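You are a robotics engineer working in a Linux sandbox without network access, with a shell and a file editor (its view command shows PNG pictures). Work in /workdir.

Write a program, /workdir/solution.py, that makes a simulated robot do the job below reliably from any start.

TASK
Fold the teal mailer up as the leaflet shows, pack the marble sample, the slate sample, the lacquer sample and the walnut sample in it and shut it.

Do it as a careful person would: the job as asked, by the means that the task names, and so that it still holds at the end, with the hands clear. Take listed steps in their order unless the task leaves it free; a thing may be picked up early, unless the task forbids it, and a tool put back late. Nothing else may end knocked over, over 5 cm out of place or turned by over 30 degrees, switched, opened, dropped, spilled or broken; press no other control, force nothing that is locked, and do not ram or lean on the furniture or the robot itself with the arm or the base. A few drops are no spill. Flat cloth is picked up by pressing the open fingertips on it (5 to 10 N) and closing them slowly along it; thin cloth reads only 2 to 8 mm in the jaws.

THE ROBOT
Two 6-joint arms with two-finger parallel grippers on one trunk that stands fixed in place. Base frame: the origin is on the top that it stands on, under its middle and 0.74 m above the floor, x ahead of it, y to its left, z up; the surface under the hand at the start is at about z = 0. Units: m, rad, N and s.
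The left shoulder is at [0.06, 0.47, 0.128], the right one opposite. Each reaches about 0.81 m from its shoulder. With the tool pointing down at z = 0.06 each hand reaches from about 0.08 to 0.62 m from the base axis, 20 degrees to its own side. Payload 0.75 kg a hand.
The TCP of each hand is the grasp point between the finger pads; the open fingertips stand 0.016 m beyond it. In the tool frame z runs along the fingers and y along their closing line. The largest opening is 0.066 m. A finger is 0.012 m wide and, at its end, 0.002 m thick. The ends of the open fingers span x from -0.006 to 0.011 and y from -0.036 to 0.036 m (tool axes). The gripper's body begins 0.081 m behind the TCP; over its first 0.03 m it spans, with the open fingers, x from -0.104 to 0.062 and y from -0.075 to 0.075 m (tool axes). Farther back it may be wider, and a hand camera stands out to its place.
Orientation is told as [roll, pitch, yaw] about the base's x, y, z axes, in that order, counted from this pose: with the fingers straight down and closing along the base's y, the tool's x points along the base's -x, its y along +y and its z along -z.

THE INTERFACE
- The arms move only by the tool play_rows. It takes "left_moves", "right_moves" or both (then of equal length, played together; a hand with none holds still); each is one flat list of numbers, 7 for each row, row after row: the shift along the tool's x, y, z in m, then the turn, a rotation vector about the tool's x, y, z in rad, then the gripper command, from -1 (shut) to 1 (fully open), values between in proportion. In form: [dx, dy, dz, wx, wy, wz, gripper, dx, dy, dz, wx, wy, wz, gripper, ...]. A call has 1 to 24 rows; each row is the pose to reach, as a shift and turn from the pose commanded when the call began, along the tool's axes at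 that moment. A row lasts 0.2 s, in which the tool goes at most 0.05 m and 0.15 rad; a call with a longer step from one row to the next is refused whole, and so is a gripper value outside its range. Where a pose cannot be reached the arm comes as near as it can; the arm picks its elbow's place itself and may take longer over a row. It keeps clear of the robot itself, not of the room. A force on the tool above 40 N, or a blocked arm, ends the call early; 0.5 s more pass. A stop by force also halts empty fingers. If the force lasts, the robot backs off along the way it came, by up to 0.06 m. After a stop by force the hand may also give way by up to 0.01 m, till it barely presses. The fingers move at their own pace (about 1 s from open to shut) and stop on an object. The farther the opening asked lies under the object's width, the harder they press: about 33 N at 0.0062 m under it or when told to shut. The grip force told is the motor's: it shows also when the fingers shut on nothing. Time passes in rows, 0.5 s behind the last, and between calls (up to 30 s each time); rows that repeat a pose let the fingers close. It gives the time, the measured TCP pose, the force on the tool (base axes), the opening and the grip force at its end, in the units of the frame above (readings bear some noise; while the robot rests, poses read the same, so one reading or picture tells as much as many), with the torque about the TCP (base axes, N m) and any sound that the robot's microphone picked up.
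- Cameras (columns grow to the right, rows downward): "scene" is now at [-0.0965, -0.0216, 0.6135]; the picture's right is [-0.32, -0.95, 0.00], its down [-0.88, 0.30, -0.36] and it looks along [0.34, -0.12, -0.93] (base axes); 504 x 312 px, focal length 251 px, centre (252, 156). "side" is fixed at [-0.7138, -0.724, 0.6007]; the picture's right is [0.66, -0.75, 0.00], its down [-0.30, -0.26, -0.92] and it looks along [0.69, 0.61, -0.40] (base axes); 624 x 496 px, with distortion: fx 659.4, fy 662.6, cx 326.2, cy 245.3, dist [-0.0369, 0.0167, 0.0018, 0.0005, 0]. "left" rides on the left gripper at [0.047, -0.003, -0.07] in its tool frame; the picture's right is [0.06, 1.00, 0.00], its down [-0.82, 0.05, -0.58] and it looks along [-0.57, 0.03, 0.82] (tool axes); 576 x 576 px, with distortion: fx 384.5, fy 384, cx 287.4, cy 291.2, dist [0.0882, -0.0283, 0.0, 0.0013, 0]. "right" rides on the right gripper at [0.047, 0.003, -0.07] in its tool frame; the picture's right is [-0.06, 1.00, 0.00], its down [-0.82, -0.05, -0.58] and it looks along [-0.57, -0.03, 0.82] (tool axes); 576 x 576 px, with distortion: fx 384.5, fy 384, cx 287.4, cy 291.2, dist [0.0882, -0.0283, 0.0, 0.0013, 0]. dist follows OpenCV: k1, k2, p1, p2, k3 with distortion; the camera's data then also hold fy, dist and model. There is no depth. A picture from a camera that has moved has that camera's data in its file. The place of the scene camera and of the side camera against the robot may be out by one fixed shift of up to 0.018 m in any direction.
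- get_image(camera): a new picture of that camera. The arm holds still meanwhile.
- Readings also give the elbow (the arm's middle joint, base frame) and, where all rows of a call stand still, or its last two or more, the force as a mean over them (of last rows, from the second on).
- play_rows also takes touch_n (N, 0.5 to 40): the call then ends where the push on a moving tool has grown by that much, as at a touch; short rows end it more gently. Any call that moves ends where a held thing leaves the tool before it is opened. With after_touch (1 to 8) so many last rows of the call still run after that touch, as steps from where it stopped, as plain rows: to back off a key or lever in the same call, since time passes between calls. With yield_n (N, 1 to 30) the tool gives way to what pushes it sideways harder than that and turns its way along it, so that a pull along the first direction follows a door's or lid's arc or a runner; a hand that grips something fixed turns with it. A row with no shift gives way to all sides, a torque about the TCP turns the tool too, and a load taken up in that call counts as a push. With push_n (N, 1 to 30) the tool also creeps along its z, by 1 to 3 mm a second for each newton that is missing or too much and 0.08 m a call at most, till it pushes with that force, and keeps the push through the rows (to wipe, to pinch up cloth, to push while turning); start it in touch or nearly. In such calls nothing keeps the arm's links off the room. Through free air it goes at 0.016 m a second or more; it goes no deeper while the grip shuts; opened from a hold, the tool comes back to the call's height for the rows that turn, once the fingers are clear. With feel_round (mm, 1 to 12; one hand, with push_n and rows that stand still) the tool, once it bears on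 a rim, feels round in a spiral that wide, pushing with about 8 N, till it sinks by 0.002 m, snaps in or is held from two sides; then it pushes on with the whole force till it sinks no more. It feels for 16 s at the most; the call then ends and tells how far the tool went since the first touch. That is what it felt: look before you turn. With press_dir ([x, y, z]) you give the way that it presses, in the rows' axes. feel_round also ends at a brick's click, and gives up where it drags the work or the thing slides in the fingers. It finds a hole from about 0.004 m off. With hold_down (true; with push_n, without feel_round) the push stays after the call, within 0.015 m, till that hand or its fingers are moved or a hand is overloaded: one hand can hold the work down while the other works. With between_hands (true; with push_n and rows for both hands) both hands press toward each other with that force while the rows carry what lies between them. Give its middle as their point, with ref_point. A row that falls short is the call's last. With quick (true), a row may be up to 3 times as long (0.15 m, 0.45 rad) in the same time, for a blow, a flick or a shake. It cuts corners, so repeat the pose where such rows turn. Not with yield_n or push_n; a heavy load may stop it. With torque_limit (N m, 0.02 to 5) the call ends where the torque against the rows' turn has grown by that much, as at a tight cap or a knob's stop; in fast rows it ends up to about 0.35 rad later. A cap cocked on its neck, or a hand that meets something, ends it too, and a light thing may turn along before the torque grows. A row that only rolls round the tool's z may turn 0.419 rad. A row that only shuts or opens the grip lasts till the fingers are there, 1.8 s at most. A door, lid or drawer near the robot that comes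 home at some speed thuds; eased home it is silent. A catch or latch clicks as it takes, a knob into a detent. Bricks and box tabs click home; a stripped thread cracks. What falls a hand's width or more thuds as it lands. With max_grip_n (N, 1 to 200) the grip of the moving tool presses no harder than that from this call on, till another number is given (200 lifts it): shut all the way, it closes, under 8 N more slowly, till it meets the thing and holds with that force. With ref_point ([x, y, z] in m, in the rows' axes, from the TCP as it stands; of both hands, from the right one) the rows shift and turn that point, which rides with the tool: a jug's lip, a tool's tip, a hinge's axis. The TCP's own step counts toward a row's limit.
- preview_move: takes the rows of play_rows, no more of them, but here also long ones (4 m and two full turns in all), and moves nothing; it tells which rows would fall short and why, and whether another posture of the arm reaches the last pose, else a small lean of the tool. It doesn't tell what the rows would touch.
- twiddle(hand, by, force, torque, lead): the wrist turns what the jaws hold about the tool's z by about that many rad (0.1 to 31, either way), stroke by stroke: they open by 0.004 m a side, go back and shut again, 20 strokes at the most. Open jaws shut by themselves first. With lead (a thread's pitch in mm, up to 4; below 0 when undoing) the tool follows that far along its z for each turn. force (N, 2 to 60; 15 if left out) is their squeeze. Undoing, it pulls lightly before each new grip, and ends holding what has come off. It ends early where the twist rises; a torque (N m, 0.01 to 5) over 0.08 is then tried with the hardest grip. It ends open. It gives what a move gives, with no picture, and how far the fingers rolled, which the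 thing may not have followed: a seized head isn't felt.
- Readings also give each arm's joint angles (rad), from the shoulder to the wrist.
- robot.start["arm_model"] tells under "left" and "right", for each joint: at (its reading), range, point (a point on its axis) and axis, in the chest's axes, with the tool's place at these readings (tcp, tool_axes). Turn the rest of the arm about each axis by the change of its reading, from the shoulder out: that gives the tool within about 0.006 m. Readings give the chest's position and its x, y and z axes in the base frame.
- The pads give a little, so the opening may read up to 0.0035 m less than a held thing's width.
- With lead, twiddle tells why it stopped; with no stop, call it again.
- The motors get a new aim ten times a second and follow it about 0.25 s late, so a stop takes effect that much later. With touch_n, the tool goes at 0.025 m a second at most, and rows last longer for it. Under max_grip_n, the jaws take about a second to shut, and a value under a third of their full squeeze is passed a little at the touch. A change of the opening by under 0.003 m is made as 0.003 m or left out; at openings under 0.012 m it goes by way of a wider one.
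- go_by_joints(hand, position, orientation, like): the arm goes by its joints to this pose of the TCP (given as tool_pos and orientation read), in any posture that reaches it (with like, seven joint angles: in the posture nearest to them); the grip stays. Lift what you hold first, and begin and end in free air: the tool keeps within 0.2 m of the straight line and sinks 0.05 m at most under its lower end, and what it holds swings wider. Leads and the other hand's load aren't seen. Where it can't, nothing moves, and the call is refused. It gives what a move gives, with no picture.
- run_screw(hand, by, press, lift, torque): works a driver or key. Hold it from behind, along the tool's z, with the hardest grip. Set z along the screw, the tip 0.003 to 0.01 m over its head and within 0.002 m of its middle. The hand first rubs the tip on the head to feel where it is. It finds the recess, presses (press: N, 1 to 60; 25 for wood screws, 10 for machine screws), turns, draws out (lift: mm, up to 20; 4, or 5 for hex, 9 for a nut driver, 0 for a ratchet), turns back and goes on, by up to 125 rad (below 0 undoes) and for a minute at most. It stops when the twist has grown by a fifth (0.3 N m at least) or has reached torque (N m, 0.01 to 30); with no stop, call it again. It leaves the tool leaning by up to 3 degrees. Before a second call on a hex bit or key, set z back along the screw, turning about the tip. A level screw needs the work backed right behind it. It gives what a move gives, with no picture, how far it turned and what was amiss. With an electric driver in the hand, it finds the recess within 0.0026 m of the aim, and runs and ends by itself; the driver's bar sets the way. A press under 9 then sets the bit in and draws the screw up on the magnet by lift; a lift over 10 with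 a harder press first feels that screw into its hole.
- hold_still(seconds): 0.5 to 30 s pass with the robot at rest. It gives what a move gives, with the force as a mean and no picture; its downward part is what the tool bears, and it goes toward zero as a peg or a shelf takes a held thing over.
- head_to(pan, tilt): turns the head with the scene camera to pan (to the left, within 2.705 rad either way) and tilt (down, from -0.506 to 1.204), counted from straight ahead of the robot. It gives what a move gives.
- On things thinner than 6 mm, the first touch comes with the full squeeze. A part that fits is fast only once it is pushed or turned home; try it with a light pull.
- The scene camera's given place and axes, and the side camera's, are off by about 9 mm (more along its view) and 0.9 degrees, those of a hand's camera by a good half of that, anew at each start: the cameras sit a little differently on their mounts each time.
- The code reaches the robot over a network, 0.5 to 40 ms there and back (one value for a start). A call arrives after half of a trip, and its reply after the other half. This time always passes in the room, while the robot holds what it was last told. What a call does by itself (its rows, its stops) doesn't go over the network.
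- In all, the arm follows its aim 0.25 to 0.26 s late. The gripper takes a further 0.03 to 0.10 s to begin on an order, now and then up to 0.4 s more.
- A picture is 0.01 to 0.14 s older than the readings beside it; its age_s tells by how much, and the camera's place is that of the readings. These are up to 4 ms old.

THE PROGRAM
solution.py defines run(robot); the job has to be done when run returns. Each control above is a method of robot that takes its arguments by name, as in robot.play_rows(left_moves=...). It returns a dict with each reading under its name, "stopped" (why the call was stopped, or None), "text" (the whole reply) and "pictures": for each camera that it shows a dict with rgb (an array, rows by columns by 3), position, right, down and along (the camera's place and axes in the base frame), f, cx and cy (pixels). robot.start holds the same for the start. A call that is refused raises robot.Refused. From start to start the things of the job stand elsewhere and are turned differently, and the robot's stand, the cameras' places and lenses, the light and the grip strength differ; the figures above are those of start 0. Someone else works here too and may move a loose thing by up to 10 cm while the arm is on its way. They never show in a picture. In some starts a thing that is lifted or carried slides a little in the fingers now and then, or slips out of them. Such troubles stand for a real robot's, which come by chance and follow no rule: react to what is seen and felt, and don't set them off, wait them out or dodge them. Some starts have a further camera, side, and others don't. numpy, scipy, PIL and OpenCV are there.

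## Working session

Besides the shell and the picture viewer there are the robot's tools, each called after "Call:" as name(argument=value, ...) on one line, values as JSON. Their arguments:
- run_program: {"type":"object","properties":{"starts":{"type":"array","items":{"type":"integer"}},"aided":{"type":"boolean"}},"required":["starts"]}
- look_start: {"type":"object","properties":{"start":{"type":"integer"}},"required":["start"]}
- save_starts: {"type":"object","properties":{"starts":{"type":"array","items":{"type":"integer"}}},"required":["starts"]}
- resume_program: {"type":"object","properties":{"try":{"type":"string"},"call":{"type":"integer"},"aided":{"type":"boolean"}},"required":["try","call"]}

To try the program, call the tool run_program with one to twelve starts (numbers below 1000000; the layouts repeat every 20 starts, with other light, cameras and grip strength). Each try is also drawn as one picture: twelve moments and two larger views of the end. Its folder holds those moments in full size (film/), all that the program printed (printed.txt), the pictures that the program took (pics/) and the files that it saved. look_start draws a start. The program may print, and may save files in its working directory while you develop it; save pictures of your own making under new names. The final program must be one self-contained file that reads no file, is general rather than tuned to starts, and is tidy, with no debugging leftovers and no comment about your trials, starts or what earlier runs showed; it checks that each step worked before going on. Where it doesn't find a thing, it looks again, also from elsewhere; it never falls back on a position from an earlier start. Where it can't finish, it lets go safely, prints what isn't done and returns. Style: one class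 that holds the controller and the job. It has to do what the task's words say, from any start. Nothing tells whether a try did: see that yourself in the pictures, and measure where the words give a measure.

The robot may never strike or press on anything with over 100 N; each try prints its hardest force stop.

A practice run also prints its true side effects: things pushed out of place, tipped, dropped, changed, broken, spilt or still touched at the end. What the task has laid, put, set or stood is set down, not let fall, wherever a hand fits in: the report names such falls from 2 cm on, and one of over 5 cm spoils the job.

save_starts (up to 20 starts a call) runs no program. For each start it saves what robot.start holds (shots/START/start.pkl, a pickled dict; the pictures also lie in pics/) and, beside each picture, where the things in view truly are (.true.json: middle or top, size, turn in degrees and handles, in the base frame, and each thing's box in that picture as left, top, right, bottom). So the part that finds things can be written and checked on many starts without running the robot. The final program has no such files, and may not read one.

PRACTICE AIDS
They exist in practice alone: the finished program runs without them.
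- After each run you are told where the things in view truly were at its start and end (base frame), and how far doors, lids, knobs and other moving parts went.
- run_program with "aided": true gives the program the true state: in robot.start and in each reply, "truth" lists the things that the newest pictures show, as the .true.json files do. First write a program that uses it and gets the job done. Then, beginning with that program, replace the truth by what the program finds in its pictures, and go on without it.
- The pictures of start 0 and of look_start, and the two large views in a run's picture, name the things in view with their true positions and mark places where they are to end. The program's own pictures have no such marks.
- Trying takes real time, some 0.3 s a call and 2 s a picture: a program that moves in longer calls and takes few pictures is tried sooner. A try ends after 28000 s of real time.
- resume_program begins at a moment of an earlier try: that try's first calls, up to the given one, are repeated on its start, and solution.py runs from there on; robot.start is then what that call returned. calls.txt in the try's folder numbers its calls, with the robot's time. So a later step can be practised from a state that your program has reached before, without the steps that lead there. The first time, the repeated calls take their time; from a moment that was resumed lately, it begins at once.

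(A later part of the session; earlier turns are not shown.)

```bash
cd /workdir/src; sed -n 1,250p d_job.py
```

```text
    # ------------------------------------------------------------------ common moves

    @staticmethod
    def require(condition, trouble):
        if not condition:
            raise RuntimeError(trouble)

    def panel(self, name, angle=None):
        """A panel's transform in the mailer frame, as it stands or at another angle."""
        return unfold(np.eye(4), self.angle if angle is None else {**self.angle, name: angle})[name]

    def approach(self, h, target, opening, above=FREE, behind=0.):
        """Travel to a stand-off from a pose in the mailer frame, and look from there until the mailer stays put."""
        def standoff():
            return self.box @ shift(above) @ target() @ shift(-behind * Z)

        self.holds[h] = None
        for _ in range(3):
            self.travel(h, standoff(), opening)
            self.look(h)
            if norm(gap(self.arm[h].goal, standoff())[:3]) < .02:
                return self.box @ target()
        raise RuntimeError('the mailer does not stay where it is seen')

    def park(self, h):
        self.holds[h] = None
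        self.travel(h, attitude(array([.3, .44 * SIDE[h], .2]), 0, 0, -90), self.arm[h].opening)

    def press_on(self, h, spot, way, force, opening=0., above=.04 * Z):
        """Hold the mailer down with the fingertips."""
        goal = self.approach(h, lambda: touching(mm(*spot), Z, *way, opening), opening, above)
        self.bear(h, goal, force)
        self.holds[h] = 'pressing'

    def lift_off(self, h):
        self.move_by(h, .045 * Z)
        self.holds[h] = None

    def slide(self, target, forces, rounds=4):
        """Drag the mailer with the hands that press on it; one hand can only shift it, two can also turn it."""
        before = {h: -self.arm[h].load[2] for h in forces}
        for _ in range(rounds):
            if len(forces) == 1:
                target = pose(self.box[:3, :3], target[:3, 3])
            way = gap(self.box, target)
            if norm(way[:2]) < .008 and abs(way[5]) < .05:
                break
            end, paths = blend(self.box, target, 1.2), {}
            count = 2 + int(max(norm(way[:3]) / .012, abs(way[5]) / .05))
            for h, force in forces.items():
                start = shift(gap(self.arm[h].goal, self.where(h))[:3] * (1, 1, 0)) @ self.arm[h].goal
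                spot = at(inverse(self.box) @ start, TIP)
                pulls = [at(blend(self.box, end, (k + 1) / count), spot) - at(self.box, spot) for k in range(count)]
                load = force * (.6 * pulls[-1] / max(norm(pulls[-1]), .01) - Z)
                paths[h] = [(shift(pull) @ start, None, load) for pull in pulls]
                paths[h].append((paths[h][-1][0], None, -force * Z))
            self.play(**paths)
            self.expect_box(target, .004 + .15 * norm(way[:2]) + .03 * abs(way[5]))
            self.look()
        for h in forces:
            self.lean_on(h, before[h])

    def grip_front_wall(self, h):
        """Take the upright front wall from above: a hold that also carries and turns the mailer."""
        if self.holds[h] == 'front wall':
            return
        v, tilt = (50, 12) if h == 'left' else (-42, 28)
        goal = self.approach(h, lambda: attitude(mm(-61.3, v, 33), tilt, -90 * SIDE[h], 90 * SIDE[h]), .05, .06 * Z)
        self.reach(h, goal)
        self.jaws(h, 0)
        self.expect('front wall', 90, 3)
        self.look()
        self.holds[h] = 'front wall'

    def carry(self, h, target, force):
        """Move the mailer by its front wall, then press it down."""
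        way = gap(self.box, target)
        if norm(way[:2]) > .006 or abs(way[5]) > .04:
            self.reach(h, target @ inverse(self.box) @ self.where(h), load=-Z, step=.015)
            self.expect_box(target, .005)
            self.look()
        self.lean_on(h, force)

    def pry(self, h, name, edge, way, push, top, deepest):
        """Lift a flat flap by the friction of one fingertip on its cut edge, so that it stays a little raised."""
        panel, edge = PANELS[name], mm(*edge, 0)
        inward = panel.inward
        radius = (panel.hinge - edge) @ inward

        def finger_at(point):
            return attitude(point, *way, -(JAW / 2 + .001) * np.cos(rad(way[2])))

        start = self.approach(h, lambda: finger_at(edge - .012 * inward), JAW, .035 * Z)
        edge[2], axes = self.bear(h, start, 5), self.box[:3, :3]
        for depth in mm(*range(-7, deepest + 1, 2)):
            down = 0 if self.felt(h) > 22 else 3
            self.go(h, self.box @ finger_at(edge + depth * inward), load=axes @ (push * inward - down * Z), step=.005)
            self.dwelt(h, 'slid')  # dev
            if self.felt(h) > 27 and depth > -.004:
                break
        edge, rows = edge + depth * inward, []
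        for angle in rad(np.arange(0, top + 1, 2)):
            out, up = Z * np.sin(angle) - inward * np.cos(angle), Z * np.cos(angle) + inward * np.sin(angle)
            load = axes @ (push * (.2 * min(1, 3 * angle) * up - out))
            rows.append((self.box @ finger_at(edge + (inward + out) * radius), None, load))
        self.play(**{h: rows})
        self.move_by(h, -.025 * inward)
        self.expect(name, .33 * top, 10)
        self.look(h)

    def pushing(self, name, angle, rest, behind=0.):
        """Row for shut fingertips that hold a flap at an angle from its outer face, against its spring."""
        panel, frame = PANELS[name], self.panel(name, angle)
        u, v, *way = ramp(angle, PUSHES[name])
        point = at(frame, mm(u, v, -behind))
        point[2] = max(point[2], .006)
        bend = np.clip(angle - rest, 0, max(0, .42 * angle + 5))
        force = CREASE * panel.length * rad(bend) / abs((panel.hinge - mm(u, v, 0)) @ panel.inward)
        return self.box @ touching(point, -frame[:3, 2], *way), None, self.box[:3, :3] @ frame[:3, 2] * force

    def overbend(self, h, name, start, top, back):
        """Push a flap far past its place and dwell there, so that the crease sets; then ease it back."""
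        rest, set_ = self.angle[name], .63 * top - 4.5
        count = 2 + int((top - start) / 6)
        self.play(**{h: [self.pushing(name, angle, rest) for angle in np.linspace(start, top, count)]})
        for _ in range(2):
            self.insist(h)
            self.wait(4.5)
        self.dwelt(h, name)  # dev
        self.play(**{h: [self.pushing(name, angle, set_) for angle in np.linspace(top, set_ + back, 8)]})
        self.expect(name, set_, 8)

    def sweep(self, h, name, top):
        """Fold in an ear or a wing that stands upright."""
        def behind_flap():
            return inverse(self.box) @ self.pushing(name, self.angle[name], 90, 12 if 'ear' in name else 16)[0]

        goal = self.approach(h, behind_flap, 0, behind=.06)
        self.reach(h, goal @ shift(-.03 * Z))
        self.go(h, goal, step=.012)
        self.play(**{h: [self.pushing(name, self.angle[name], 90, 6)]})
        self.overbend(h, name, self.angle[name], top, 24)
        self.draw_back(h, .075, step=.008)
        if self.holds[OTHER[h]] == 'front wall':
            self.expect('back wall', self.angle['back wall'], 5)
        self.look(h)

    # ------------------------------------------------------------------ finding the mailer

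    def find_mailer(self):
        for pan in (.1, .5, -.3, .1):
            self.note(self.robot.head_to(pan=pan, tilt=1.2))
            view = self.snap('scene')
            self.expect_box(place(.15, .1, 0), .1)
            x, y, yaw = self.search(view, (.25, .35, np.pi))
            self.expect_box(place(x, y, deg(yaw)), .02)
            self.absorb([view], .001)
            if self.agreement['scene'] > .6:
                return
        raise RuntimeError('the mailer is not to be seen')

    def viewpoint(self, target, distance, way):
        """Tool pose from which the hand's camera looks at a point."""
        return attitude(target, *way) @ shift(TIP - mm(47, 0, -70) - distance * array([-.57, 0, .82]))

    def calibrate(self, h, count=7):
        """Look at the blank from unlike postures, which shows the joints' offsets and how the camera sits."""
        room, found = self.clearance(h, .04), []
        for _ in range(400):
            u, v, distance, *way = self.chance.uniform((-.06, -.1, .22, 0, -75, -180), (.2, .16, .3, 60, 75, 180))
            way[1] -= 90 * SIDE[h]
            goal = self.viewpoint(at(self.box, (u, v * SIDE[h], 0)), distance, way)
            q, miss = self.posture(h, goal)
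            camera_low = at(goal, mm(47, 0, -70))[2] < .16
            if miss < .001 and room(q, JAW) > .035 and abs(q[3]) < 1.5 and abs(q[5]) < 2.6 and not camera_low:
                found.append((goal, q * (3, 2, 2, 1, 1.5, .7)))
            if len(found) == 30:
                break
        self.require(len(found) >= count, 'no room to look at the mailer')
        chosen = [max(found, key=lambda one: one[0][2, 3])]
        while len(chosen) < count:
            chosen.append(max(found, key=lambda one: min(norm(one[1] - other[1]) for other in chosen)))
        for goal, _ in chosen:
            self.travel(h, goal, JAW)
            self.go(h, goal)
            self.look(h, drift=.0002)
        self.park(h)

    # ------------------------------------------------------------------ back and front wall

    def press_floor(self):
        self.press_on('left', (-15, -10, 3), (42, -10 - deg(self.state[PLACE][2]), -90), 10, .06)

    def lay_straight(self):
        """Bring the blank to where the right hand gets at its back ear; the left hand stays on it."""
        target = place(.08, .2, 0)
        self.press_floor()
        for _ in range(3):
            askew = deg(self.state[PLACE][2])
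            if abs(askew) < 5:
                break
            self.press_on('right', (185, -100, 3), (42, 68 - askew, -90), 8)
            self.slide(target, {'left': 6, 'right': 9}, 1)
            self.lift_off('right')
        self.slide(target, {'left': 8})
        self.lean_on('left', 13)

    @staticmethod
    def ear_grip(wall, ear, slant_, finger=0.):
        """The right hand's hold on the right back ear, in the mailer frame."""
        frame = unfold(np.eye(4), {'back wall': wall, 'right back ear': ear})['right back ear']
        along = array([-np.sin(rad(slant_)), np.cos(rad(slant_)), 0])
        return frame @ tool(mm(104, -113, 1.5), along, Z, TIP + Y * finger)

    def take_back_ear(self):
        for depth in (-1, 1, 3):
            if self.angle['right back ear'] < 12:
                self.pry('right', 'right back ear', (92, -151), (49, 112, 0), 5, 52, depth)
        self.require(self.angle['right back ear'] >= 12, 'the back ear does not lift')
        lower = JAW / 2 + .002
        self.reach('right', self.box @ attitude(mm(104, -170, 4), 47, 112, 0, .001 - lower), opening=JAW)
        self.go('right', self.box @ attitude(mm(104, -122, 4), 47, 112, 0, .001 - lower), step=.008)
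        self.go('right', self.box @ self.ear_grip(0, 52, 15, -lower), step=.008)
        shares = (.85, .7, .55, .4, .25, .1, 0, 0, 0)
        self.play(right=[(self.box @ self.ear_grip(0, 52, 15, -share * lower), share * JAW, None) for share in shares])

    def swing_back_wall(self, first, last, rest, way, end=None):
        """Turn the back wall by its ear; with an end pose, both hands also drag the mailer there."""
        start, target = self.box, self.box if end is None else end
        holder, drag = inverse(start) @ self.arm['left'].goal, gap(start, target)[:3]
        paths, count = {h: [] for h in HANDS}, 3 + int(max(abs(last - first) / 5, norm(drag) / .01))
        for share in np.linspace(0, 1, count):
            angle, box = first + (last - first) * share, blend(start, target, share)
            axes, pull = (box @ self.panel('back wall', angle))[:3, :3], drag / max(norm(drag), .02) * (share < 1)
            bend = np.clip(angle - rest, 0, .43 * angle + 6) * np.interp(angle, (125, 150), (1, 1.3))
            push = CREASE * PANELS['back wall'].length * rad(bend) / .052 * (axes @ (-.5, 0, 1))
            paths['left'].append((box @ holder, None, 7 * (.6 * pull - Z)))
            paths['right'].append((box @ self.ear_grip(angle, *ramp(angle, way)), None, push + 2 * pull))
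        self.play(**({'right': paths['right']} if end is None else paths))
        self.expect('back wall', last, 7)
        self.expect('right back ear', ramp(last, way)[0], 7)

    def raise_back_wall(self):
        rest = self.angle['back wall']
        if rest > 78:
            return
        if rest < 25:
            self.lay_straight()
            self.take_back_ear()
```

```bash
cd /workdir/src; sed -n 250,470p d_job.py
```

```text
            self.take_back_ear()
        else:
            def ear():
                return self.ear_grip(self.angle['back wall'], self.angle['right back ear'], ramp(rest, EAR_RISING)[1])

            self.press_floor()
            self.reach('right', self.approach('right', ear, .04, behind=.05))
            self.jaws('right', 0)
        self.swing_back_wall(rest, 90, rest, EAR_RISING)
        self.look()
        self.require(self.angle['back wall'] > 65, 'the back wall does not come up with its ear')
        self.swing_back_wall(90, 52, 50, EAR_FOLDING)
        target = place(.205, .205, 0)
        self.swing_back_wall(52, 52, 50, EAR_FOLDING, target)
        self.expect_box(target, .008)
        self.look()
        self.lift_off('left')
        self.press_on('left', (-108, -50, 3), (44, 0, 180), 12)
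        self.swing_back_wall(52, 156, 50, EAR_FOLDING)
        self.wait(9)
        self.dwelt('right', 'back wall')  # dev
        self.swing_back_wall(156, 92, 95, [(90, -15, 40), (157, -41, 42)])
        self.expect('left back ear', -16, 8)
        self.look()
        # The ear has been bent backwards; bend it forwards again.
        self.play(right=[(self.box @ self.ear_grip(90, ear, 38), None, FREE) for ear in range(-10, 60, 8)])
        self.wait(4)
        self.play(right=[(self.box @ self.ear_grip(90, ear, 38), None, FREE) for ear in (46, 38, 30)])
        self.let_go('right', .03, .05)
        self.move_by('right', -.05 * Y, opening=0)
        self.expect('back wall', 86, 5)
        self.expect('right back ear', 19, 8)
        self.look('right')
        self.require(self.angle['back wall'] > 72, 'the back wall does not stay up')

    def raise_front_wall(self):
        name, target = 'front wall', place(.25, .21, 0)
        if self.angle[name] > 76:
            return
        if self.angle[name] < 45 and norm(gap(self.box, target)[:2]) > .02:
            if self.holds['left'] != 'pressing':
                self.press_floor()
            self.slide(target, {'left': 8})
        self.press_on('right', (5, -112, 3), (42, 85, 0), 22, above=mm(0, -40, 40))
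        if self.holds['left'] == 'pressing':
            self.lift_off('left')
        for depth in (1, 3, 5):
            if self.angle[name] < 7:
                self.pry('left', name, (-123, -72), (54, -6, 180), 9, 50, depth)
        self.require(self.angle[name] >= 7, 'the front wall does not lift')
        start = max(5, self.angle[name] - 20)
        before = shift(self.box[:3, :3] @ mm(-22, 0, 0)) @ self.pushing(name, start, 90)[0]
        if norm(gap(self.arm['left'].goal, before)[:3]) > .12:
            self.travel('left', shift(.03 * Z) @ before)
        self.reach('left', before, opening=0)
        self.overbend('left', name, start, 145, -8)
        self.move_by('left', mm(-30, 0, 50))
        for side in HANDS:
            self.expect(f'{side} front ear', -15, 8)
        self.look('left')
        self.require(self.angle['front wall'] > 72, 'the front wall does not stay up')

    # ------------------------------------------------------------------ ears and side walls

    def hold_for(self, h, target):
        """Let the other hand hold the mailer, at a place where this hand can work on its own side."""
        other = OTHER[h]
        if self.holds[other] == 'pressing':
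            self.lift_off(other)
        if self.holds[h] == 'front wall':
            self.let_go(h, .04, .07)
            self.park(h)
        self.grip_front_wall(other)
        if self.holds[h] == 'pressing':
            self.move_by(h, mm(0, 30 * SIDE[h], 40))
            self.holds[h] = None
        self.carry(other, target, 15 if other == 'left' else 18)

    def fold_ears(self, h):
        self.hold_for(h, place(.255, .208, 0) if h == 'right' else place(.25, .085, -1))
        for name, top in ((f'{h} back ear', 150), (f'{h} front ear', 143)):
            for attempt in range(2):
                if self.angle[name] < 80:
                    self.sweep(h, name, top + 6 * attempt)
            self.require(self.angle[name] > 70, f'the {name} does not stay in')

    def straighten_back_wall(self, h):
        """Push the back wall upright by a lid wing, so that its ear lies flat under the side wall."""
        name, sign = f'{h} lid wing', SIDE[h]

        def behind(wall):
            frame = unfold(np.eye(4), {**self.angle, 'back wall': wall})[name]
            return touching(at(frame, mm(185, sign * 120, -3)), -frame[:3, 2], 62, -sign * 78, 180)

        self.go(h, self.approach(h, lambda: behind(self.angle['back wall'] - 7), 0, mm(0, sign * 55, 0)), learn=False)
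        self.go(h, self.box @ behind(94), step=.015, repeat=3)
        self.go(h, self.box @ behind(78), step=.008)
        self.move_by(h, mm(0, sign * 40, 0))
        self.expect('back wall', 86, 4)
        self.look(h)

    def rolling(self, h, outer, top, inner, reach, tilt, forward, opening, inward, down):
        """Row for a finger that pushes on a side wall, given the angles of its three folds."""
        sign, total = SIDE[h], outer + top + inner

        def way(angle):
            return array([0, sign * np.cos(rad(angle)), np.sin(rad(angle))])

        hinge, normal = mm(-10 - (tilt - 2) / 5.3, sign * 98.3, 1.5), way(total + 90)
        point = hinge + (63 * way(outer) + 6.8 * way(outer + top) + reach * way(total) - 1.5 * normal) / 1000
        point -= normal * (58 - reach) / 1000 * np.tan(rad(max(0, 110 - tilt - total)))
        along = slant(tilt, -90 * sign) * np.cos(rad(forward)) + X * np.sin(rad(forward))
        closing, opening = slant(tilt + 90, -90 * sign), opening / 1000
        if outer == 90 and tilt < 54:
            opening = min(opening, ((hinge - point)[1] * sign + .002) / abs(closing[1]))
        goal = self.box @ tool(point, along, -sign * closing, TIP - sign * Y * opening / 2)
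        return goal, opening, self.box[:3, :3] @ (0, -sign * inward, -down)

    def roll(self, h, table):
        for a, b in zip(table, table[1:]):
            self.play(**{h: [self.rolling(h, *knot) for knot in np.linspace(a, b, 7)[1:]]})
            self.dwelt(h, str(b[:3]))  # dev

    def expect_side(self, h, angles, spread):
        for name, angle in zip(('outer wall', 'wall top', 'inner wall'), angles):
            self.expect(f'{h} {name}', angle, spread)

    def start_side(self, h):
        """Get under the flat side wall and crease it upward, so that it stays half raised."""
        sign, inner = SIDE[h], f'{h} inner wall'
        if self.angle[inner] < 12:
            self.hold_for(h, place(.255, .212, 0) if h == 'right' else place(.25, .09, -10))
            for depth in (-1, 1, 3):
                if self.angle[inner] < 12:
                    self.pry(h, inner, (-22, sign * 228), (49, -90 * sign, 90 + 90 * sign), 5, 64, depth)
            self.require(self.angle[inner] >= 12, f'the {inner} does not lift')
            self.move_by(h, mm(-20, sign * 10, 0))
        self.hold_for(h, ROLLING_PLACE[h])
        if self.angle['back wall'] < 81:
            self.straighten_back_wall(h)
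        under = self.approach(h, lambda: attitude(mm(-20, sign * 212, 8), 40, -90 * sign, 90 + 90 * sign), 0,
                           mm(0, sign * 25, 35))
        self.reach(h, shift(self.box[:3, :3] @ mm(0, sign * 25, 0)) @ under)
        self.go(h, under, step=.008)
        self.roll(h, SIDE_RISING)
        self.wait(3)
        self.go(h, self.rolling(h, 15, 0, 26, 42, 45, 0, 0, 0, 0)[0], load=FREE, step=.02)
        self.expect_side(h, (36, 0, 26), 8)
        self.look(h)
        self.require(self.angle[f'{h} outer wall'] > 20, f'the {h} wall does not come up')

    def roll_side(self, h):
        """Push the side wall upright and its top over the ears."""
        first, opening, _ = self.rolling(h, *SIDE_CORNER[0])
        outside = shift(self.box[:3, :3] @ mm(0, SIDE[h] * 10, 0)) @ first
        if norm(gap(self.arm[h].goal, outside)[3:]) > .3:
            self.travel(h, outside, opening)
        self.go(h, outside, opening)
        self.reach(h, first)
        self.roll(h, SIDE_CORNER)
        self.wait(8)
        self.expect_side(h, (90, 90, 36), 5)
        self.look()

    def pinch_side(self, h):
        """Pinch the inner wall against the outer one, rocking so that its tabs clear the floor and drop into it."""
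        upright = self.rolling(h, *SIDE_UPRIGHT)[0]

        def rocked(angle, rise):
            return shift(Z * rise / 1000) @ turn(self.box[:3, 0], -SIDE[h] * rad(angle), at(upright, TIP)) @ upright

        for _ in range(4):
            self.play(**{h: [(rocked(angle, angle / 5), 0, Z * angle / 5)
                             for angle in (0, 0, 2, 5, 8, 11, 14, 16, 16)]})
            self.dwelt(h, 'pinched')  # dev
            if self.width(h) < .0145:
                self.play(**{h: [(rocked(angle, 0), 0, FREE) for angle in (11, 6, 2, 2)]})
                self.dwelt(h, 'level')  # dev
            if self.clicks < 2 and self.width(h) < .0094:
                # A light grip that slides down drags the inner wall with it.
                self.play(**{h: [(rocked(0, -down), .0065, -Z * down) for down in (0, 0, 2, 4, 6, 8, 10, 10)]})
                self.dwelt(h, 'dragged')  # dev
            if self.clicks >= 2:
                break
            self.go(h, self.arm[h].goal, self.width(h) + .006, FREE, repeat=1)
            self.go(h, upright)
        self.go(h, upright, .04, FREE, repeat=2)
        self.draw_back(h, .06)

    def fold_side(self, h):
        outer = f'{h} outer wall'
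        if self.angle[outer] < 20:
            self.start_side(h)
        if self.clicks < 2:
            self.hold_for(h, ROLLING_PLACE[h])
            if self.angle[outer] < 80:
                self.roll_side(h)
                self.roll(h, SIDE_PINCH)
            else:
                astride = inverse(self.box) @ self.rolling(h, *SIDE_UPRIGHT)[0]
                self.reach(h, self.approach(h, lambda: astride, .04, behind=.06))
            self.pinch_side(h)
        if self.clicks < 2:
            self.expect_side(h, (72, 70, 80), 18)
            self.look(h)
            self.require(self.angle[outer] > 80, f'the {h} wall springs open again')
            self.expect_side(h, (90, 78, 101), 2)
            self.press_on(h, (-20, SIDE[h] * 95, 65), (18, -90 * SIDE[h], 90 * SIDE[h]), 18)
            self.lift_off(h)
        self.require(self.clicks >= 2, f'the tabs of the {h} wall have not clicked')
        for name, angle in SIDE_LATCHED.items():
            self.lock(f'{h} {name}', angle)
        self.look(h)
        self.clicks = 0
```

```bash
cd /workdir/src; cat e_a_samples.py e_lid.py e_run.py dev.py
```

```text
    # ------------------------------------------------------------------ samples

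    def stands_out(self, view, poses, margin):
        """How well a block at each pose (x, y, yaw) differs from what is round it, and its tone against that."""
        camera = self.camera_pose(view, self.state)
        middle, way = poses[:, :1] + 1j * poses[:, 1:2], np.exp(1j * poses[:, 2:])

        def tones(spots, height):
            flat = middle + spots * way
            points = np.dstack([flat.real, flat.imag, .005 + height + 0 * flat.real])
            return sample(view.tones, project(view, camera, points)[0])

        far = (((complex(*camera[:2, 3]) - middle) / way - BLOCK_RIM) / BLOCK_SIDES).real < 0
        inside = np.hstack([tones(.55 * BLOCK_RIM, BLOCK[2]), tones(BLOCK_RIM - margin * BLOCK_SIDES, BLOCK[2] * far)])
        outside = tones(BLOCK_RIM + margin * BLOCK_SIDES, BLOCK[2] * far)
        tone = np.median(inside[:, :16], axis=1, keepdims=True)
        contrast = np.median(outside, axis=1, keepdims=True) - tone
        telling = contrast / (inside.var(1, keepdims=True) + outside.var(1, keepdims=True) + .004)

        def unlike(points):
            return (dot(points - tone, telling) / (dot(contrast, telling) + .2)).clip(0, 1).mean(1)

        plain = (contrast[:, 0, :2].max(1) / .3).clip(0, 1)
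        on_wood = ((outside[..., 1] > .3).mean(1) / .6).clip(0, 1)
        return (unlike(outside) - unlike(inside)) * plain * on_wood * (tone[:, 0, 2] > -.2), -contrast[:, 0]

    def blocks(self, camera, middle, reach, least=.62):
        """The sample-sized blocks that a camera shows within some reach of a place, the plainest first."""
        view, found = self.snap(camera), []
        red, green, blue = np.moveaxis(np.log(view.rgb + 20), 2, 0)
        view.tones = np.dstack([green, 2 * (red - blue), 2 * (red - green)])
        steps = np.arange(-reach, reach + .001, .006)
        poses = np.stack(np.meshgrid(middle[0] + steps, middle[1] + steps, rad([0, 30, 60])), -1).reshape(-1, 3)
        rough = np.concatenate([self.stands_out(view, part, .009)[0] for part in np.array_split(poses, 9)])
        while len(found) < 8 and rough.max() > .3:
            best = poses[[rough.argmax()]] + np.outer(rad([0, 90]), Z)
            rough[norm(poses[:, :2] - best[0, :2], axis=1) < .035] = 0
            for share in (1, .5, .2):
                tried = np.resize(best, (400, 3)) + self.chance.uniform(-1, 1, (400, 3)) * (.008, .008, .4) * share
                best = tried[np.argsort(-self.stands_out(view, tried, .003)[0])[:10]]
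            (x, y, yaw), ((score,), (tone,)) = best[0], self.stands_out(view, best[:1], .007)
            found.append(SimpleNamespace(middle=array([x, y, 0]), yaw=deg(yaw), score=score, tone=tone))
        self.sighted(view, found)  # dev
        return sorted((block for block in found if block.score > least), key=lambda block: -block.score)

    def find_samples(self):
        """The samples that are still to be packed, by name; the hand looks too if the head does not see them all."""
        names, found = [name for name in SAMPLES if name not in self.packed], []
        for spot in (None, (.1, -.25, 0), (.3, -.15, 0), (.12, -.05, 0)):
            if spot and len(found) < len(names):
                self.travel('right', self.viewpoint(array(spot), .3, (0, 20, -90)), JAW)
            if len(found) < len(names):
                for block in self.blocks('right', spot, .15) if spot else self.blocks('scene', (.18, -.1), .33):
                    known = [one.middle for one in found] + (self.mirages if block.score < .75 else [])
                    if all(norm(block.middle - other) > .03 for other in known):
                        found.append(block)
        misfit = [[norm(block.tone - SAMPLES[name]) ** 2 - 3 * block.score for block in found] for name in names]
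        return {names[row]: found[column] for row, column in zip(*linear_sum_assignment(misfit))}

    def choose_grasp(self, block, others):
        """The quarter turn and tilt at which the right hand has most room round a sample."""
        room = self.clearance('right', -1)

        def merit(quarter, tilt):
            goal = attitude(block.middle + .01 * Z, tilt, block.yaw + 90 * quarter, 90)
            q, miss = self.posture('right', goal)
            tips = at(goal, TIP + np.outer((1, -1), Y) * JAW / 2)
            crowding = max([0] + [.036 - norm(tips - other.middle - .01 * Z, axis=1).min() for other in others])
            return min(room(q, JAW), .03) - miss - 2 * crowding - .012 * (quarter % 2) - abs(tilt - 5) / 5000

        return max(product(range(4), (0, 12, -12, 22, 32)), key=lambda one: merit(*one))

    def pick(self, block, others):
        """Take a sample by two opposite sides; tells the hand's tilt against it."""
        quarter, tilt = self.choose_grasp(block, others)
        heading = block.yaw + 90 * quarter
        if block.score < .75:
            self.mirages.append(block.middle)

        def grasp():
            turned = (block.yaw + 90 * quarter - heading + 45) % 90 - 45
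            return attitude(block.middle + (.003 + abs(tilt) / 10000) * Z, tilt, heading + turned, 90)

        self.travel('right', grasp() @ shift(-.09 * Z), JAW)
        for behind in (.09, .04):
            self.reach('right', grasp() @ shift(-behind * Z))
            seen = self.blocks('right', block.middle, .02, .4)
            self.require(seen, 'the sample is not where it was seen')
            block = seen[0]
        self.reach('right', grasp() @ shift(-.03 * Z))
        self.go('right', grasp(), step=.008, learn=False)
        height = self.where('right')[2, 3] - grasp()[2, 3]
        self.require(height < .011, 'the fingers have come down on something')
        self.go('right', shift((max(height, 0) + .002) * Z) @ grasp(), learn=False)
        self.jaws('right', 0)
        self.dwelt('right', 'took q%d t%d h%.1f' % (quarter, tilt, height * 1000))  # dev
        self.require(.034 < self.width('right') < .053, 'the sample is not in the jaws')
        self.carrying = True
        self.go('right', shift(.07 * Z) @ self.arm['right'].goal, step=.02, learn=False)
        return tilt

    def put(self, tilt, back, left):
        """Set the sample down in a corner of the mailer; by the lid the hand has to lean."""
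        width, lean, above = self.width('right'), 24 * back, mm(-20 * back, 0, 90)
        half = (BLOCK[0] + BLOCK[1] - width) / 2
        point = array([.055 - half if back else half - .043, .035 if left else -.036, .008 + .004 * left])
        point[2] += half * np.sin(rad(abs(lean - tilt)))
        goal = self.approach('right', lambda: turn(X, rad(9 * left), point) @ attitude(point, lean, 0, 90), 0, above)
        self.reach('right', shift(.7 * self.box[:3, :3] @ above) @ goal)
        self.go('right', goal, step=.012, learn=False)
        self.dwelt('right', 'put')  # dev
        self.carrying = False
        self.jaws('right', width + .009)
        self.move_by('right', above, step=.02)

    def contents(self):
        """Park the right hand and tell which spots over the mailer's floor show something else than teal."""
        self.park('right')
        view = self.snap('scene')
        self.absorb([view], .003)
        pixels = project(view, self.camera_pose(view, self.state), at(self.box, FLOOR_SPOTS))[0]
        return tealness(sample(view.rgb, pixels)) < .2

    def make_room(self):
        self.hold_for('left', place(.24, .07, 0))
        self.let_go('right')
        self.park('left')
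        for name in ('front wall', 'back wall'):
            self.lock(name, 90)
        self.filled = self.contents()

    def pack(self, name):
        def arrived():
            filled = self.contents()
            self.counted(filled)  # dev
            if filled.sum() > self.filled.sum() + .4 * BLOCK[0] * BLOCK[1] / .004 ** 2:
                self.filled = filled
                self.packed.append(name)
            return name in self.packed

        if self.fetching == name and arrived():
            return
        self.fetching, lying = name, self.find_samples()
        self.require(name in lying, f'the {name} sample is not to be seen')
        tilt = self.pick(lying.pop(name), lying.values())
        corners = [(back, left) for back in (True, False) for left in (True, False)]

        def taken(corner):
            middle = mm(33 if corner[0] else -20, 35 if corner[1] else -35, 0)
            return self.filled[(abs(FLOOR_SPOTS - middle) < .02)[:, :2].all(1)].mean().round(1).clip(.2)

        self.put(tilt, *min(corners, key=taken))
        self.require(arrived(), f'the {name} sample is not in the mailer')

    # ------------------------------------------------------------------ lid

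    def grip_lid(self, h):
        """Take the upright lid from above, so that it stands still while a wing is folded."""
        def top():
            u = at(self.panel('lid'), mm(238, 0, 1.5))[0]
            return attitude(array([u, 0 if h == 'left' else -.012, .185]), 10 if h == 'left' else 25, -90 * SIDE[h], 90)

        self.reach(h, self.approach(h, top, .05, behind=.09))
        self.jaws(h, 0)
        self.lean_on(h, 9)
        self.holds[h] = 'lid'
        self.look()

    def fold_wing(self, h):
        name, other = f'{h} lid wing', OTHER[h]
        if self.angle[name] >= 74:
            return
        self.park(h)
        self.grip_lid(other)
        for top in (145, 152):
            if self.angle[name] < 74:
                self.sweep(h, name, top)
        self.let_go(other, .04, .09)
        self.holds[other] = None
        self.require(self.angle[name] > 65, f'the {name} does not stay in')

    def steady(self):
        if self.holds['right'] != 'pressing':
            self.park('left')
            self.press_on('right', (-38, -94, 65), (35, 90, 90), 10)

    def crease_tuck(self):
        """Fold the tuck flap over, only so far that it keeps the spring that holds the lid shut."""
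        def grip(angle):
            along = -array([np.cos(rad(35)), np.sin(rad(35)), 0])
            return self.panel('tuck flap', angle) @ tool(mm(270, 20, 1.5), along, -Z)

        def row(angle, rest):
            force = CREASE * PANELS['tuck flap'].length * rad(np.clip(angle - rest, 0, .42 * angle + 5)) / .12
            return self.box @ grip(angle), 0, self.box[:3, 0] * force

        if self.angle['tuck flap'] > 45:
            return
        self.steady()
        self.reach('left', self.approach('left', lambda: grip(self.angle['tuck flap']), .05, behind=.06))
        self.jaws('left', 0)
        first = self.angle['tuck flap']
        self.play(left=[row(angle, first) for angle in np.linspace(first, 95, 17)])
        self.wait(8)
        self.dwelt('left', 'tuck')  # dev
        self.play(left=[row(angle, 55) for angle in np.linspace(95, 55, 8)])
        self.let_go('left', .03, .06)
        self.expect('tuck flap', 55, 8)
        self.look('left')
        self.require(self.angle['tuck flap'] > 40, 'the tuck flap does not stay bent')

    @staticmethod
    def astride(point, tilt, finger):
        """The left hand over the lid's edge, one finger before it and one behind, in the mailer frame."""
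        closing = array([np.cos(rad(tilt)), 0, np.sin(rad(tilt))])
        return tool(point, np.cross(Y, closing) * np.cos(rad(12)) - Y * np.sin(rad(12)), closing, TIP + finger * Y)

    def forking(self, lid, tuck, tilt, reach, forward, down):
        """Row for one finger on the tuck flap and one on the lid: the opening sets the angle between the two."""
        frames = unfold(np.eye(4), {'back wall': 90, 'lid': lid, 'tuck flap': tuck})
        point, normal = at(frames['tuck flap'], mm(244.1 + reach, 10, 0)), frames['lid'][:3, 2]
        opening = (at(frames['lid'], mm(200, 0, 0)) - point) @ normal / (slant(tilt + 90, 0) @ normal)
        return self.box @ self.astride(point, tilt, -opening / 2), opening, self.box[:3, :3] @ (forward, 0, -down)

    def shut_lid(self):
        def resting():
            lid = self.angle['lid'] + self.angle['back wall'] - 90
            return lid, self.angle['tuck flap'], *ramp(lid, LID_CLOSING)[1:3], 0, 0

        if self.angle['lid'] > 84:
            return
        self.steady()
        opening = self.forking(*resting())[1] + .008
        goal = self.approach('left', lambda: inverse(self.box) @ self.forking(*resting())[0], opening, .05 * Z)
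        self.reach('left', shift(.012 * Z) @ goal)
        start = np.clip(resting()[0], 0, 45)
        bent = start, *ramp(start, LID_CLOSING)
        knots = [resting(), (start, 90, *bent[2:]), bent] + [knot for knot in LID_CLOSING if knot[0] > start]
        for a, b in zip(knots, knots[1:]):
            self.play(left=[self.forking(*knot) for knot in np.linspace(a, b, 7)[1:]])
            self.dwelt('left', '%.0f %.0f' % b[:2])  # dev
            if b[0] == 46:
                self.draw_back('right', .08)
                self.holds['right'] = None
        self.press_lid()

    def press_lid(self):
        """With the tuck flap inside, take the finger off it and push the lid down with the other one."""
        def lid(angle):
            return unfold(np.eye(4), {'back wall': 90, 'lid': angle})['lid']

        first, _, tilt = LID_CLOSING[-1][:3]
        arm, rows = self.arm['left'], []
        spot = at(inverse(self.box @ lid(first)) @ arm.goal, TIP + Y * arm.opening / 2)
        for angle in np.linspace(first, 92, 14):
            lean, opening = ramp(angle, [(first, tilt, arm.opening), (76, 0, JAW)])
            rows.append((self.box @ self.astride(at(lid(angle), spot), lean, opening / 2), opening, -5 * Z))
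        self.play(left=rows)
        self.lean_on('left', 12)
        self.wait(8)
        self.dwelt('left', 'down')  # dev
        self.move_by('left', .08 * Z, step=.008)
        for name, angle, spread in (('lid', 75, 18), ('tuck flap', 85, 12)):
            self.expect(name, angle, spread)
        # Seen from low at the side, a lid that has sprung up shows against the table.
        self.travel('left', self.viewpoint(at(self.box, mm(0, 0, 65)), .3, (35, -90, -90)), JAW)
        self.look('left')
        self.require(self.angle['lid'] > 84, 'the lid does not stay shut')

    # ------------------------------------------------------------------ the job

    def withdraw(self):
        """Set down or let go of whatever the hands have, and draw them back from it."""
        for h in HANDS:
            self.resync(h)
        if self.carrying:
            self.carrying = False
            here = self.where('right')
            self.go('right', shift((.012 - at(here, TIP)[2]) * Z) @ here, step=.01, learn=False)
        for h in sorted(HANDS, key=lambda hand: self.holds[hand] is not None):
            self.holds[h] = None
            if at(self.where(h), TIP)[2] < .19 or norm(gap(self.where(h), self.box)[:2]) < .15:
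                self.let_go(h, min(JAW, self.width(h) + .02), .06)

    def regroup(self, hinges):
        """After a mishap, get clear and see afresh how the flaps that were worked on stand."""
        self.withdraw()
        for name in set(hinges) - self.locked:
            self.expect(name, (self.angle[name] + 45) / 2, 30)
        self.look(*HANDS, drift=.008)
        for h in HANDS:
            self.park(h)
        self.look()

    def attempt(self, words, step, arguments=(), hinges=()):
        for count in range(4):
            try:
                if count:
                    self.regroup(hinges)
                step(*arguments)
                return True
            except Exception as trouble:
                print(f'Trying to {words}: {trouble}.')
                self.troubled(trouble)  # dev
        return False

    def finish(self):
        self.withdraw()
        for h in HANDS:
            self.park(h)

    def steps(self):
        """What is to be done: its words, the method, its arguments, and the hinges that it moves."""
        yield 'find the mailer', self.find_mailer
        for h in HANDS:
            yield f'calibrate the {h} arm', self.calibrate, [h]
        yield 'raise the back wall', self.raise_back_wall, [], ['back wall', 'right back ear']
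        yield 'raise the front wall', self.raise_front_wall, [], ['front wall']
        for h in ('right', 'left'):
            yield f'fold in the {h} ears', self.fold_ears, [h], [f'{h} back ear', f'{h} front ear']
            yield f'fold the {h} wall', self.fold_side, [h], [f'{h} outer wall', f'{h} wall top', f'{h} inner wall']
        yield 'bring the mailer to the samples', self.make_room
        for name in SAMPLES:
            yield f'pack the {name} sample', self.pack, [name]
        for h in HANDS:
            yield f'fold in the {h} lid wing', self.fold_wing, [h], [f'{h} lid wing']
        yield 'crease the tuck flap', self.crease_tuck, [], ['tuck flap']
        yield 'shut the lid', self.shut_lid, [], ['lid', 'tuck flap']

    def do_job(self):
        waiting = list(self.steps())
        while waiting and self.attempt(*waiting[0]):
            waiting.pop(0)
        self.attempt('take the hands away', self.finish)
        undone = '; '.join(step[0] for step in waiting)
        print(f'Not done: {undone}.' if undone else 'The mailer is packed and shut.')


import builtins, pickle, os, sys, time, traceback
np.set_printoptions(precision=1, suppress=True, linewidth=200)
_log = open('log.txt', 'w'); _looks = open('looks.pkl', 'wb')
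def print(*a): builtins.print(*a, file=_log, flush=True)
def short(n): return ''.join(w[:2] if w in ('wall', 'wing') else w[0] for w in n.split())
def true_box(T, ang):
    m = T['teal mailer']; F = unfold(np.eye(4), ang); P = [((0, 0), m['centre'])]
    for n, p in PANELS.items():
        t = T.get('teal mailer ' + n)
        if t and 'ear' not in n and 'wing' not in n and (p.parent == 'floor' or p.parent in ang and abs(ang[p.parent]) < 1 and abs(ang.get(PANELS[p.parent].parent, 0)) < 1 and abs(ang.get('back wall', 9)) < 1): P.append((at(F[n], p.hinge)[:2], t['pivot']))
    a = array([complex(*p[0]) for p in P]); b = array([complex(*p[1][:2]) for p in P])
    r = ((b - b.mean()) * np.conj(a - a.mean())).sum() + .001 * np.exp(1j * rad(m['yaw'] + 90)); r /= abs(r); o = b.mean() - r * a.mean()
    return place(o.real, o.imag, deg(np.angle(r)))
EXTRA = dict(locked=set(), fetching=None, filled=None, mirages=[])
class Dev(MailerPacker):
    VERBOSE = False
    def __init__(s, robot, resume=None):
        s.n = 0; s.T = {}; s.shots = []; s.fresh = {}; s.shown = {}
        if resume: s.__dict__.update(EXTRA); s.__dict__.update(pickle.load(open('/workdir/runs/%s/state_%s.pkl' % resume, 'rb'))); s.robot = robot; [setattr(a, 'effort', 1.) for a in s.arm.values() if not hasattr(a, 'effort')]
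        else: MailerPacker.__init__(s, robot)
    def troubled(s, e):
        if type(e) is not RuntimeError: print('CRASH', traceback.format_exc())
    def note(s, reply, aims=None):
        s.n += 1; MailerPacker.note(s, reply, aims)
        if 'out of reach' in reply['text']: print('  RAW', reply['text'][reply['text'].index('out of reach'):][:400].replace('\n', ' / '))
        for l in reply['text'].split('\n'):
            if re.search('^heard|stopped|short by', l): print('  !!', s.n, s.who(), l.replace('; the commanded pose is now the measured one', '').replace('out of reach, approached as far as the arm can', 'short')[:150])
    def picture(s, c):
        reply = s.robot.get_image(camera=c); s.n += 1; p = reply['pictures'][c]
        s.fresh.update({t['name']: t for t in reply.get('truth', [])})
        s.shots.append((s.n, c, {k: v for k, v in p.items() if k != 'rgb'}, {k: v for k, v in s.last.items() if k not in ('pictures', 'truth', 'text', 'arm_model')}))
        return p
    def who(s):
        f = sys._getframe(1); names = []
        while f:
            n = f.f_code.co_name
            if n not in ('who', 'note', 'send', 'play', 'look', 'absorb', 'fitted', 'go', 'dwelt', 'routed', 'run', 'attempt', 'do_job', 'go_on', '<lambda>', 'travel') and f.f_globals is globals(): names.append(n)
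            f = f.f_back
        return '<'.join(names[:2])
    def routed(s, h, least, first, last):
        if least[0] > .5 or s.VERBOSE: print('  route', s.who(), h, 'cost %.1f ends %.0f %.0f' % (least[0], first * 1000, last * 1000))
    def hand(s, h):
        T = s.where(h); e = gap(s.arm[h].goal, T)
        return '%s tip %s err %s F %.0f w %.1f' % (h[0], at(inverse(s.box), at(T, TIP)) * 1000, s.box[:3, :3].T @ e[:3] * 1000, norm(s.last[h + '_wrist_force']), s.width(h) * 1000)
    def truth(s):
        T, s.fresh = s.fresh, {}; s.T.update(T)
        ang = {n[12:]: t['now'] for n, t in T.items() if 'now' in t and n.startswith('teal mailer')}
        return T, ang, true_box(T, ang) if 'teal mailer' in T else None
    def dwelt(s, h, tag):
        if not s.VERBOSE: return print('  at', s.n, tag, s.hand(h))
        for c in ('scene', h): s.picture(c)
        s.shots = []; T, ang, B = s.truth(); ch = {short(n): a for n, a in ang.items() if abs(a - s.shown.get(n, 0)) > 2}; s.shown.update(ang)
        print('  at', s.n, tag, s.hand(h), ch, 'box', B is not None and gap(s.box, B)[[0, 1, 5]] * (1000, 1000, 57.3))
    def absorb(s, views, drift):
        prior = dict(state=s.state.copy(), doubt=s.doubt.copy(), angle=dict(s.angle), box=s.box, seen={h: s.arm[h].seen_at for h in HANDS}, drift=drift); t0 = time.process_time()
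        MailerPacker.absorb(s, views, drift)
        T, ang, B = s.truth()
        pickle.dump(dict(prior=prior, shots=s.shots[-len(views):], truth=(ang, B), who=s.who(), post=s.state.copy(), n=s.n), _looks); _looks.flush(); s.shots = []
        e = gap(B, s.box)[[0, 1, 5]] * (1000, 1000, 57.3) if B is not None else '?'
        ch = ' '.join('%s %.0f(%+.0f)' % (short(n), a, s.angle[n] - a) for n, a in ang.items() if abs(a - s.shown.get(n, 0)) > 3 or abs(s.angle[n] - a) > 5)
        s.shown.update({n: a for n, a in ang.items() if abs(a - s.shown.get(n, 0)) > 3}); tilt = T.get('teal mailer', {}).get('tilt')
        print('L', s.n, s.who(), (s.state[PLACE] * (1000, 1000, 57.3)).round().astype(int), 'e', e, ' '.join('%s%.0f' % (c[0], 100 * a) for c, a in s.agreement.items()), ch, 'TILT %s' % tilt if tilt else '')
    def fitted(s, views, best): pass
    def sighted(s, view, found):
        T, s.fresh = s.fresh, {}; s.T.update(T); s.shots = []; out = ''
        S = {n: t for n, t in s.T.items() if n.endswith('sample')}
        for b in sorted(found, key=lambda b: -b.score)[:5]:
            n = min(S, key=lambda n: norm(b.middle[:2] - S[n]['centre'][:2])) if S else None; e = (b.middle[:2] - S[n]['centre'][:2]) * 1000 if S else array([99, 99])
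            out += ' %s%.0f (%.0f %.0f y%.0f)' % (n[0], b.score * 100, *e, (b.yaw - S[n]['yaw'] + 90) % 180 - 90) if norm(e) < 30 else ' ?%.0f' % (b.score * 100)
        print('B', s.n, view.camera, out)
    def counted(s, filled):
        print('  filled %.2f' % (filled.sum() / 125), ' '.join('%s%s t%s' % (n[0], (at(inverse(s.box), t['centre']) * 1000).round(), t['tilt']) for n, t in s.T.items() if n.endswith('sample') and norm(at(inverse(s.box), t['centre'])) < .11))
    def bear(s, h, goal, force):
        z = MailerPacker.bear(s, h, goal, force); print('  bear', s.who(), 'z %.1f' % (z * 1000), s.hand(h)); return z
    def mark(s, name):
        s.wait(.5)
        d = {k: v for k, v in s.__dict__.items() if k not in ('robot', 'steps', 'finish')}; d['last'] = {k: v for k, v in s.last.items() if k != 'pictures'}
        pickle.dump(d, open('state_%s.pkl' % name, 'wb')); print('MARK', name, 'call', s.n, 't', s.last['time_s'])
    def attempt(s, words, step, *rest):
        ok = MailerPacker.attempt(s, words, step, *rest); s.mark(re.sub(r'\W+', '_', words)); return ok
    def go_on(s, first='', last=None):
        steps = list(s.steps()); i = [first in w[0] for w in steps].index(True); j = [last in w[0] for w in steps].index(True) + 1 if last else 99
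        s.steps = lambda: steps[i:j]
        if last: s.finish = lambda: 0
        try: s.do_job()
        except Exception: print('CRASH', traceback.format_exc())
```

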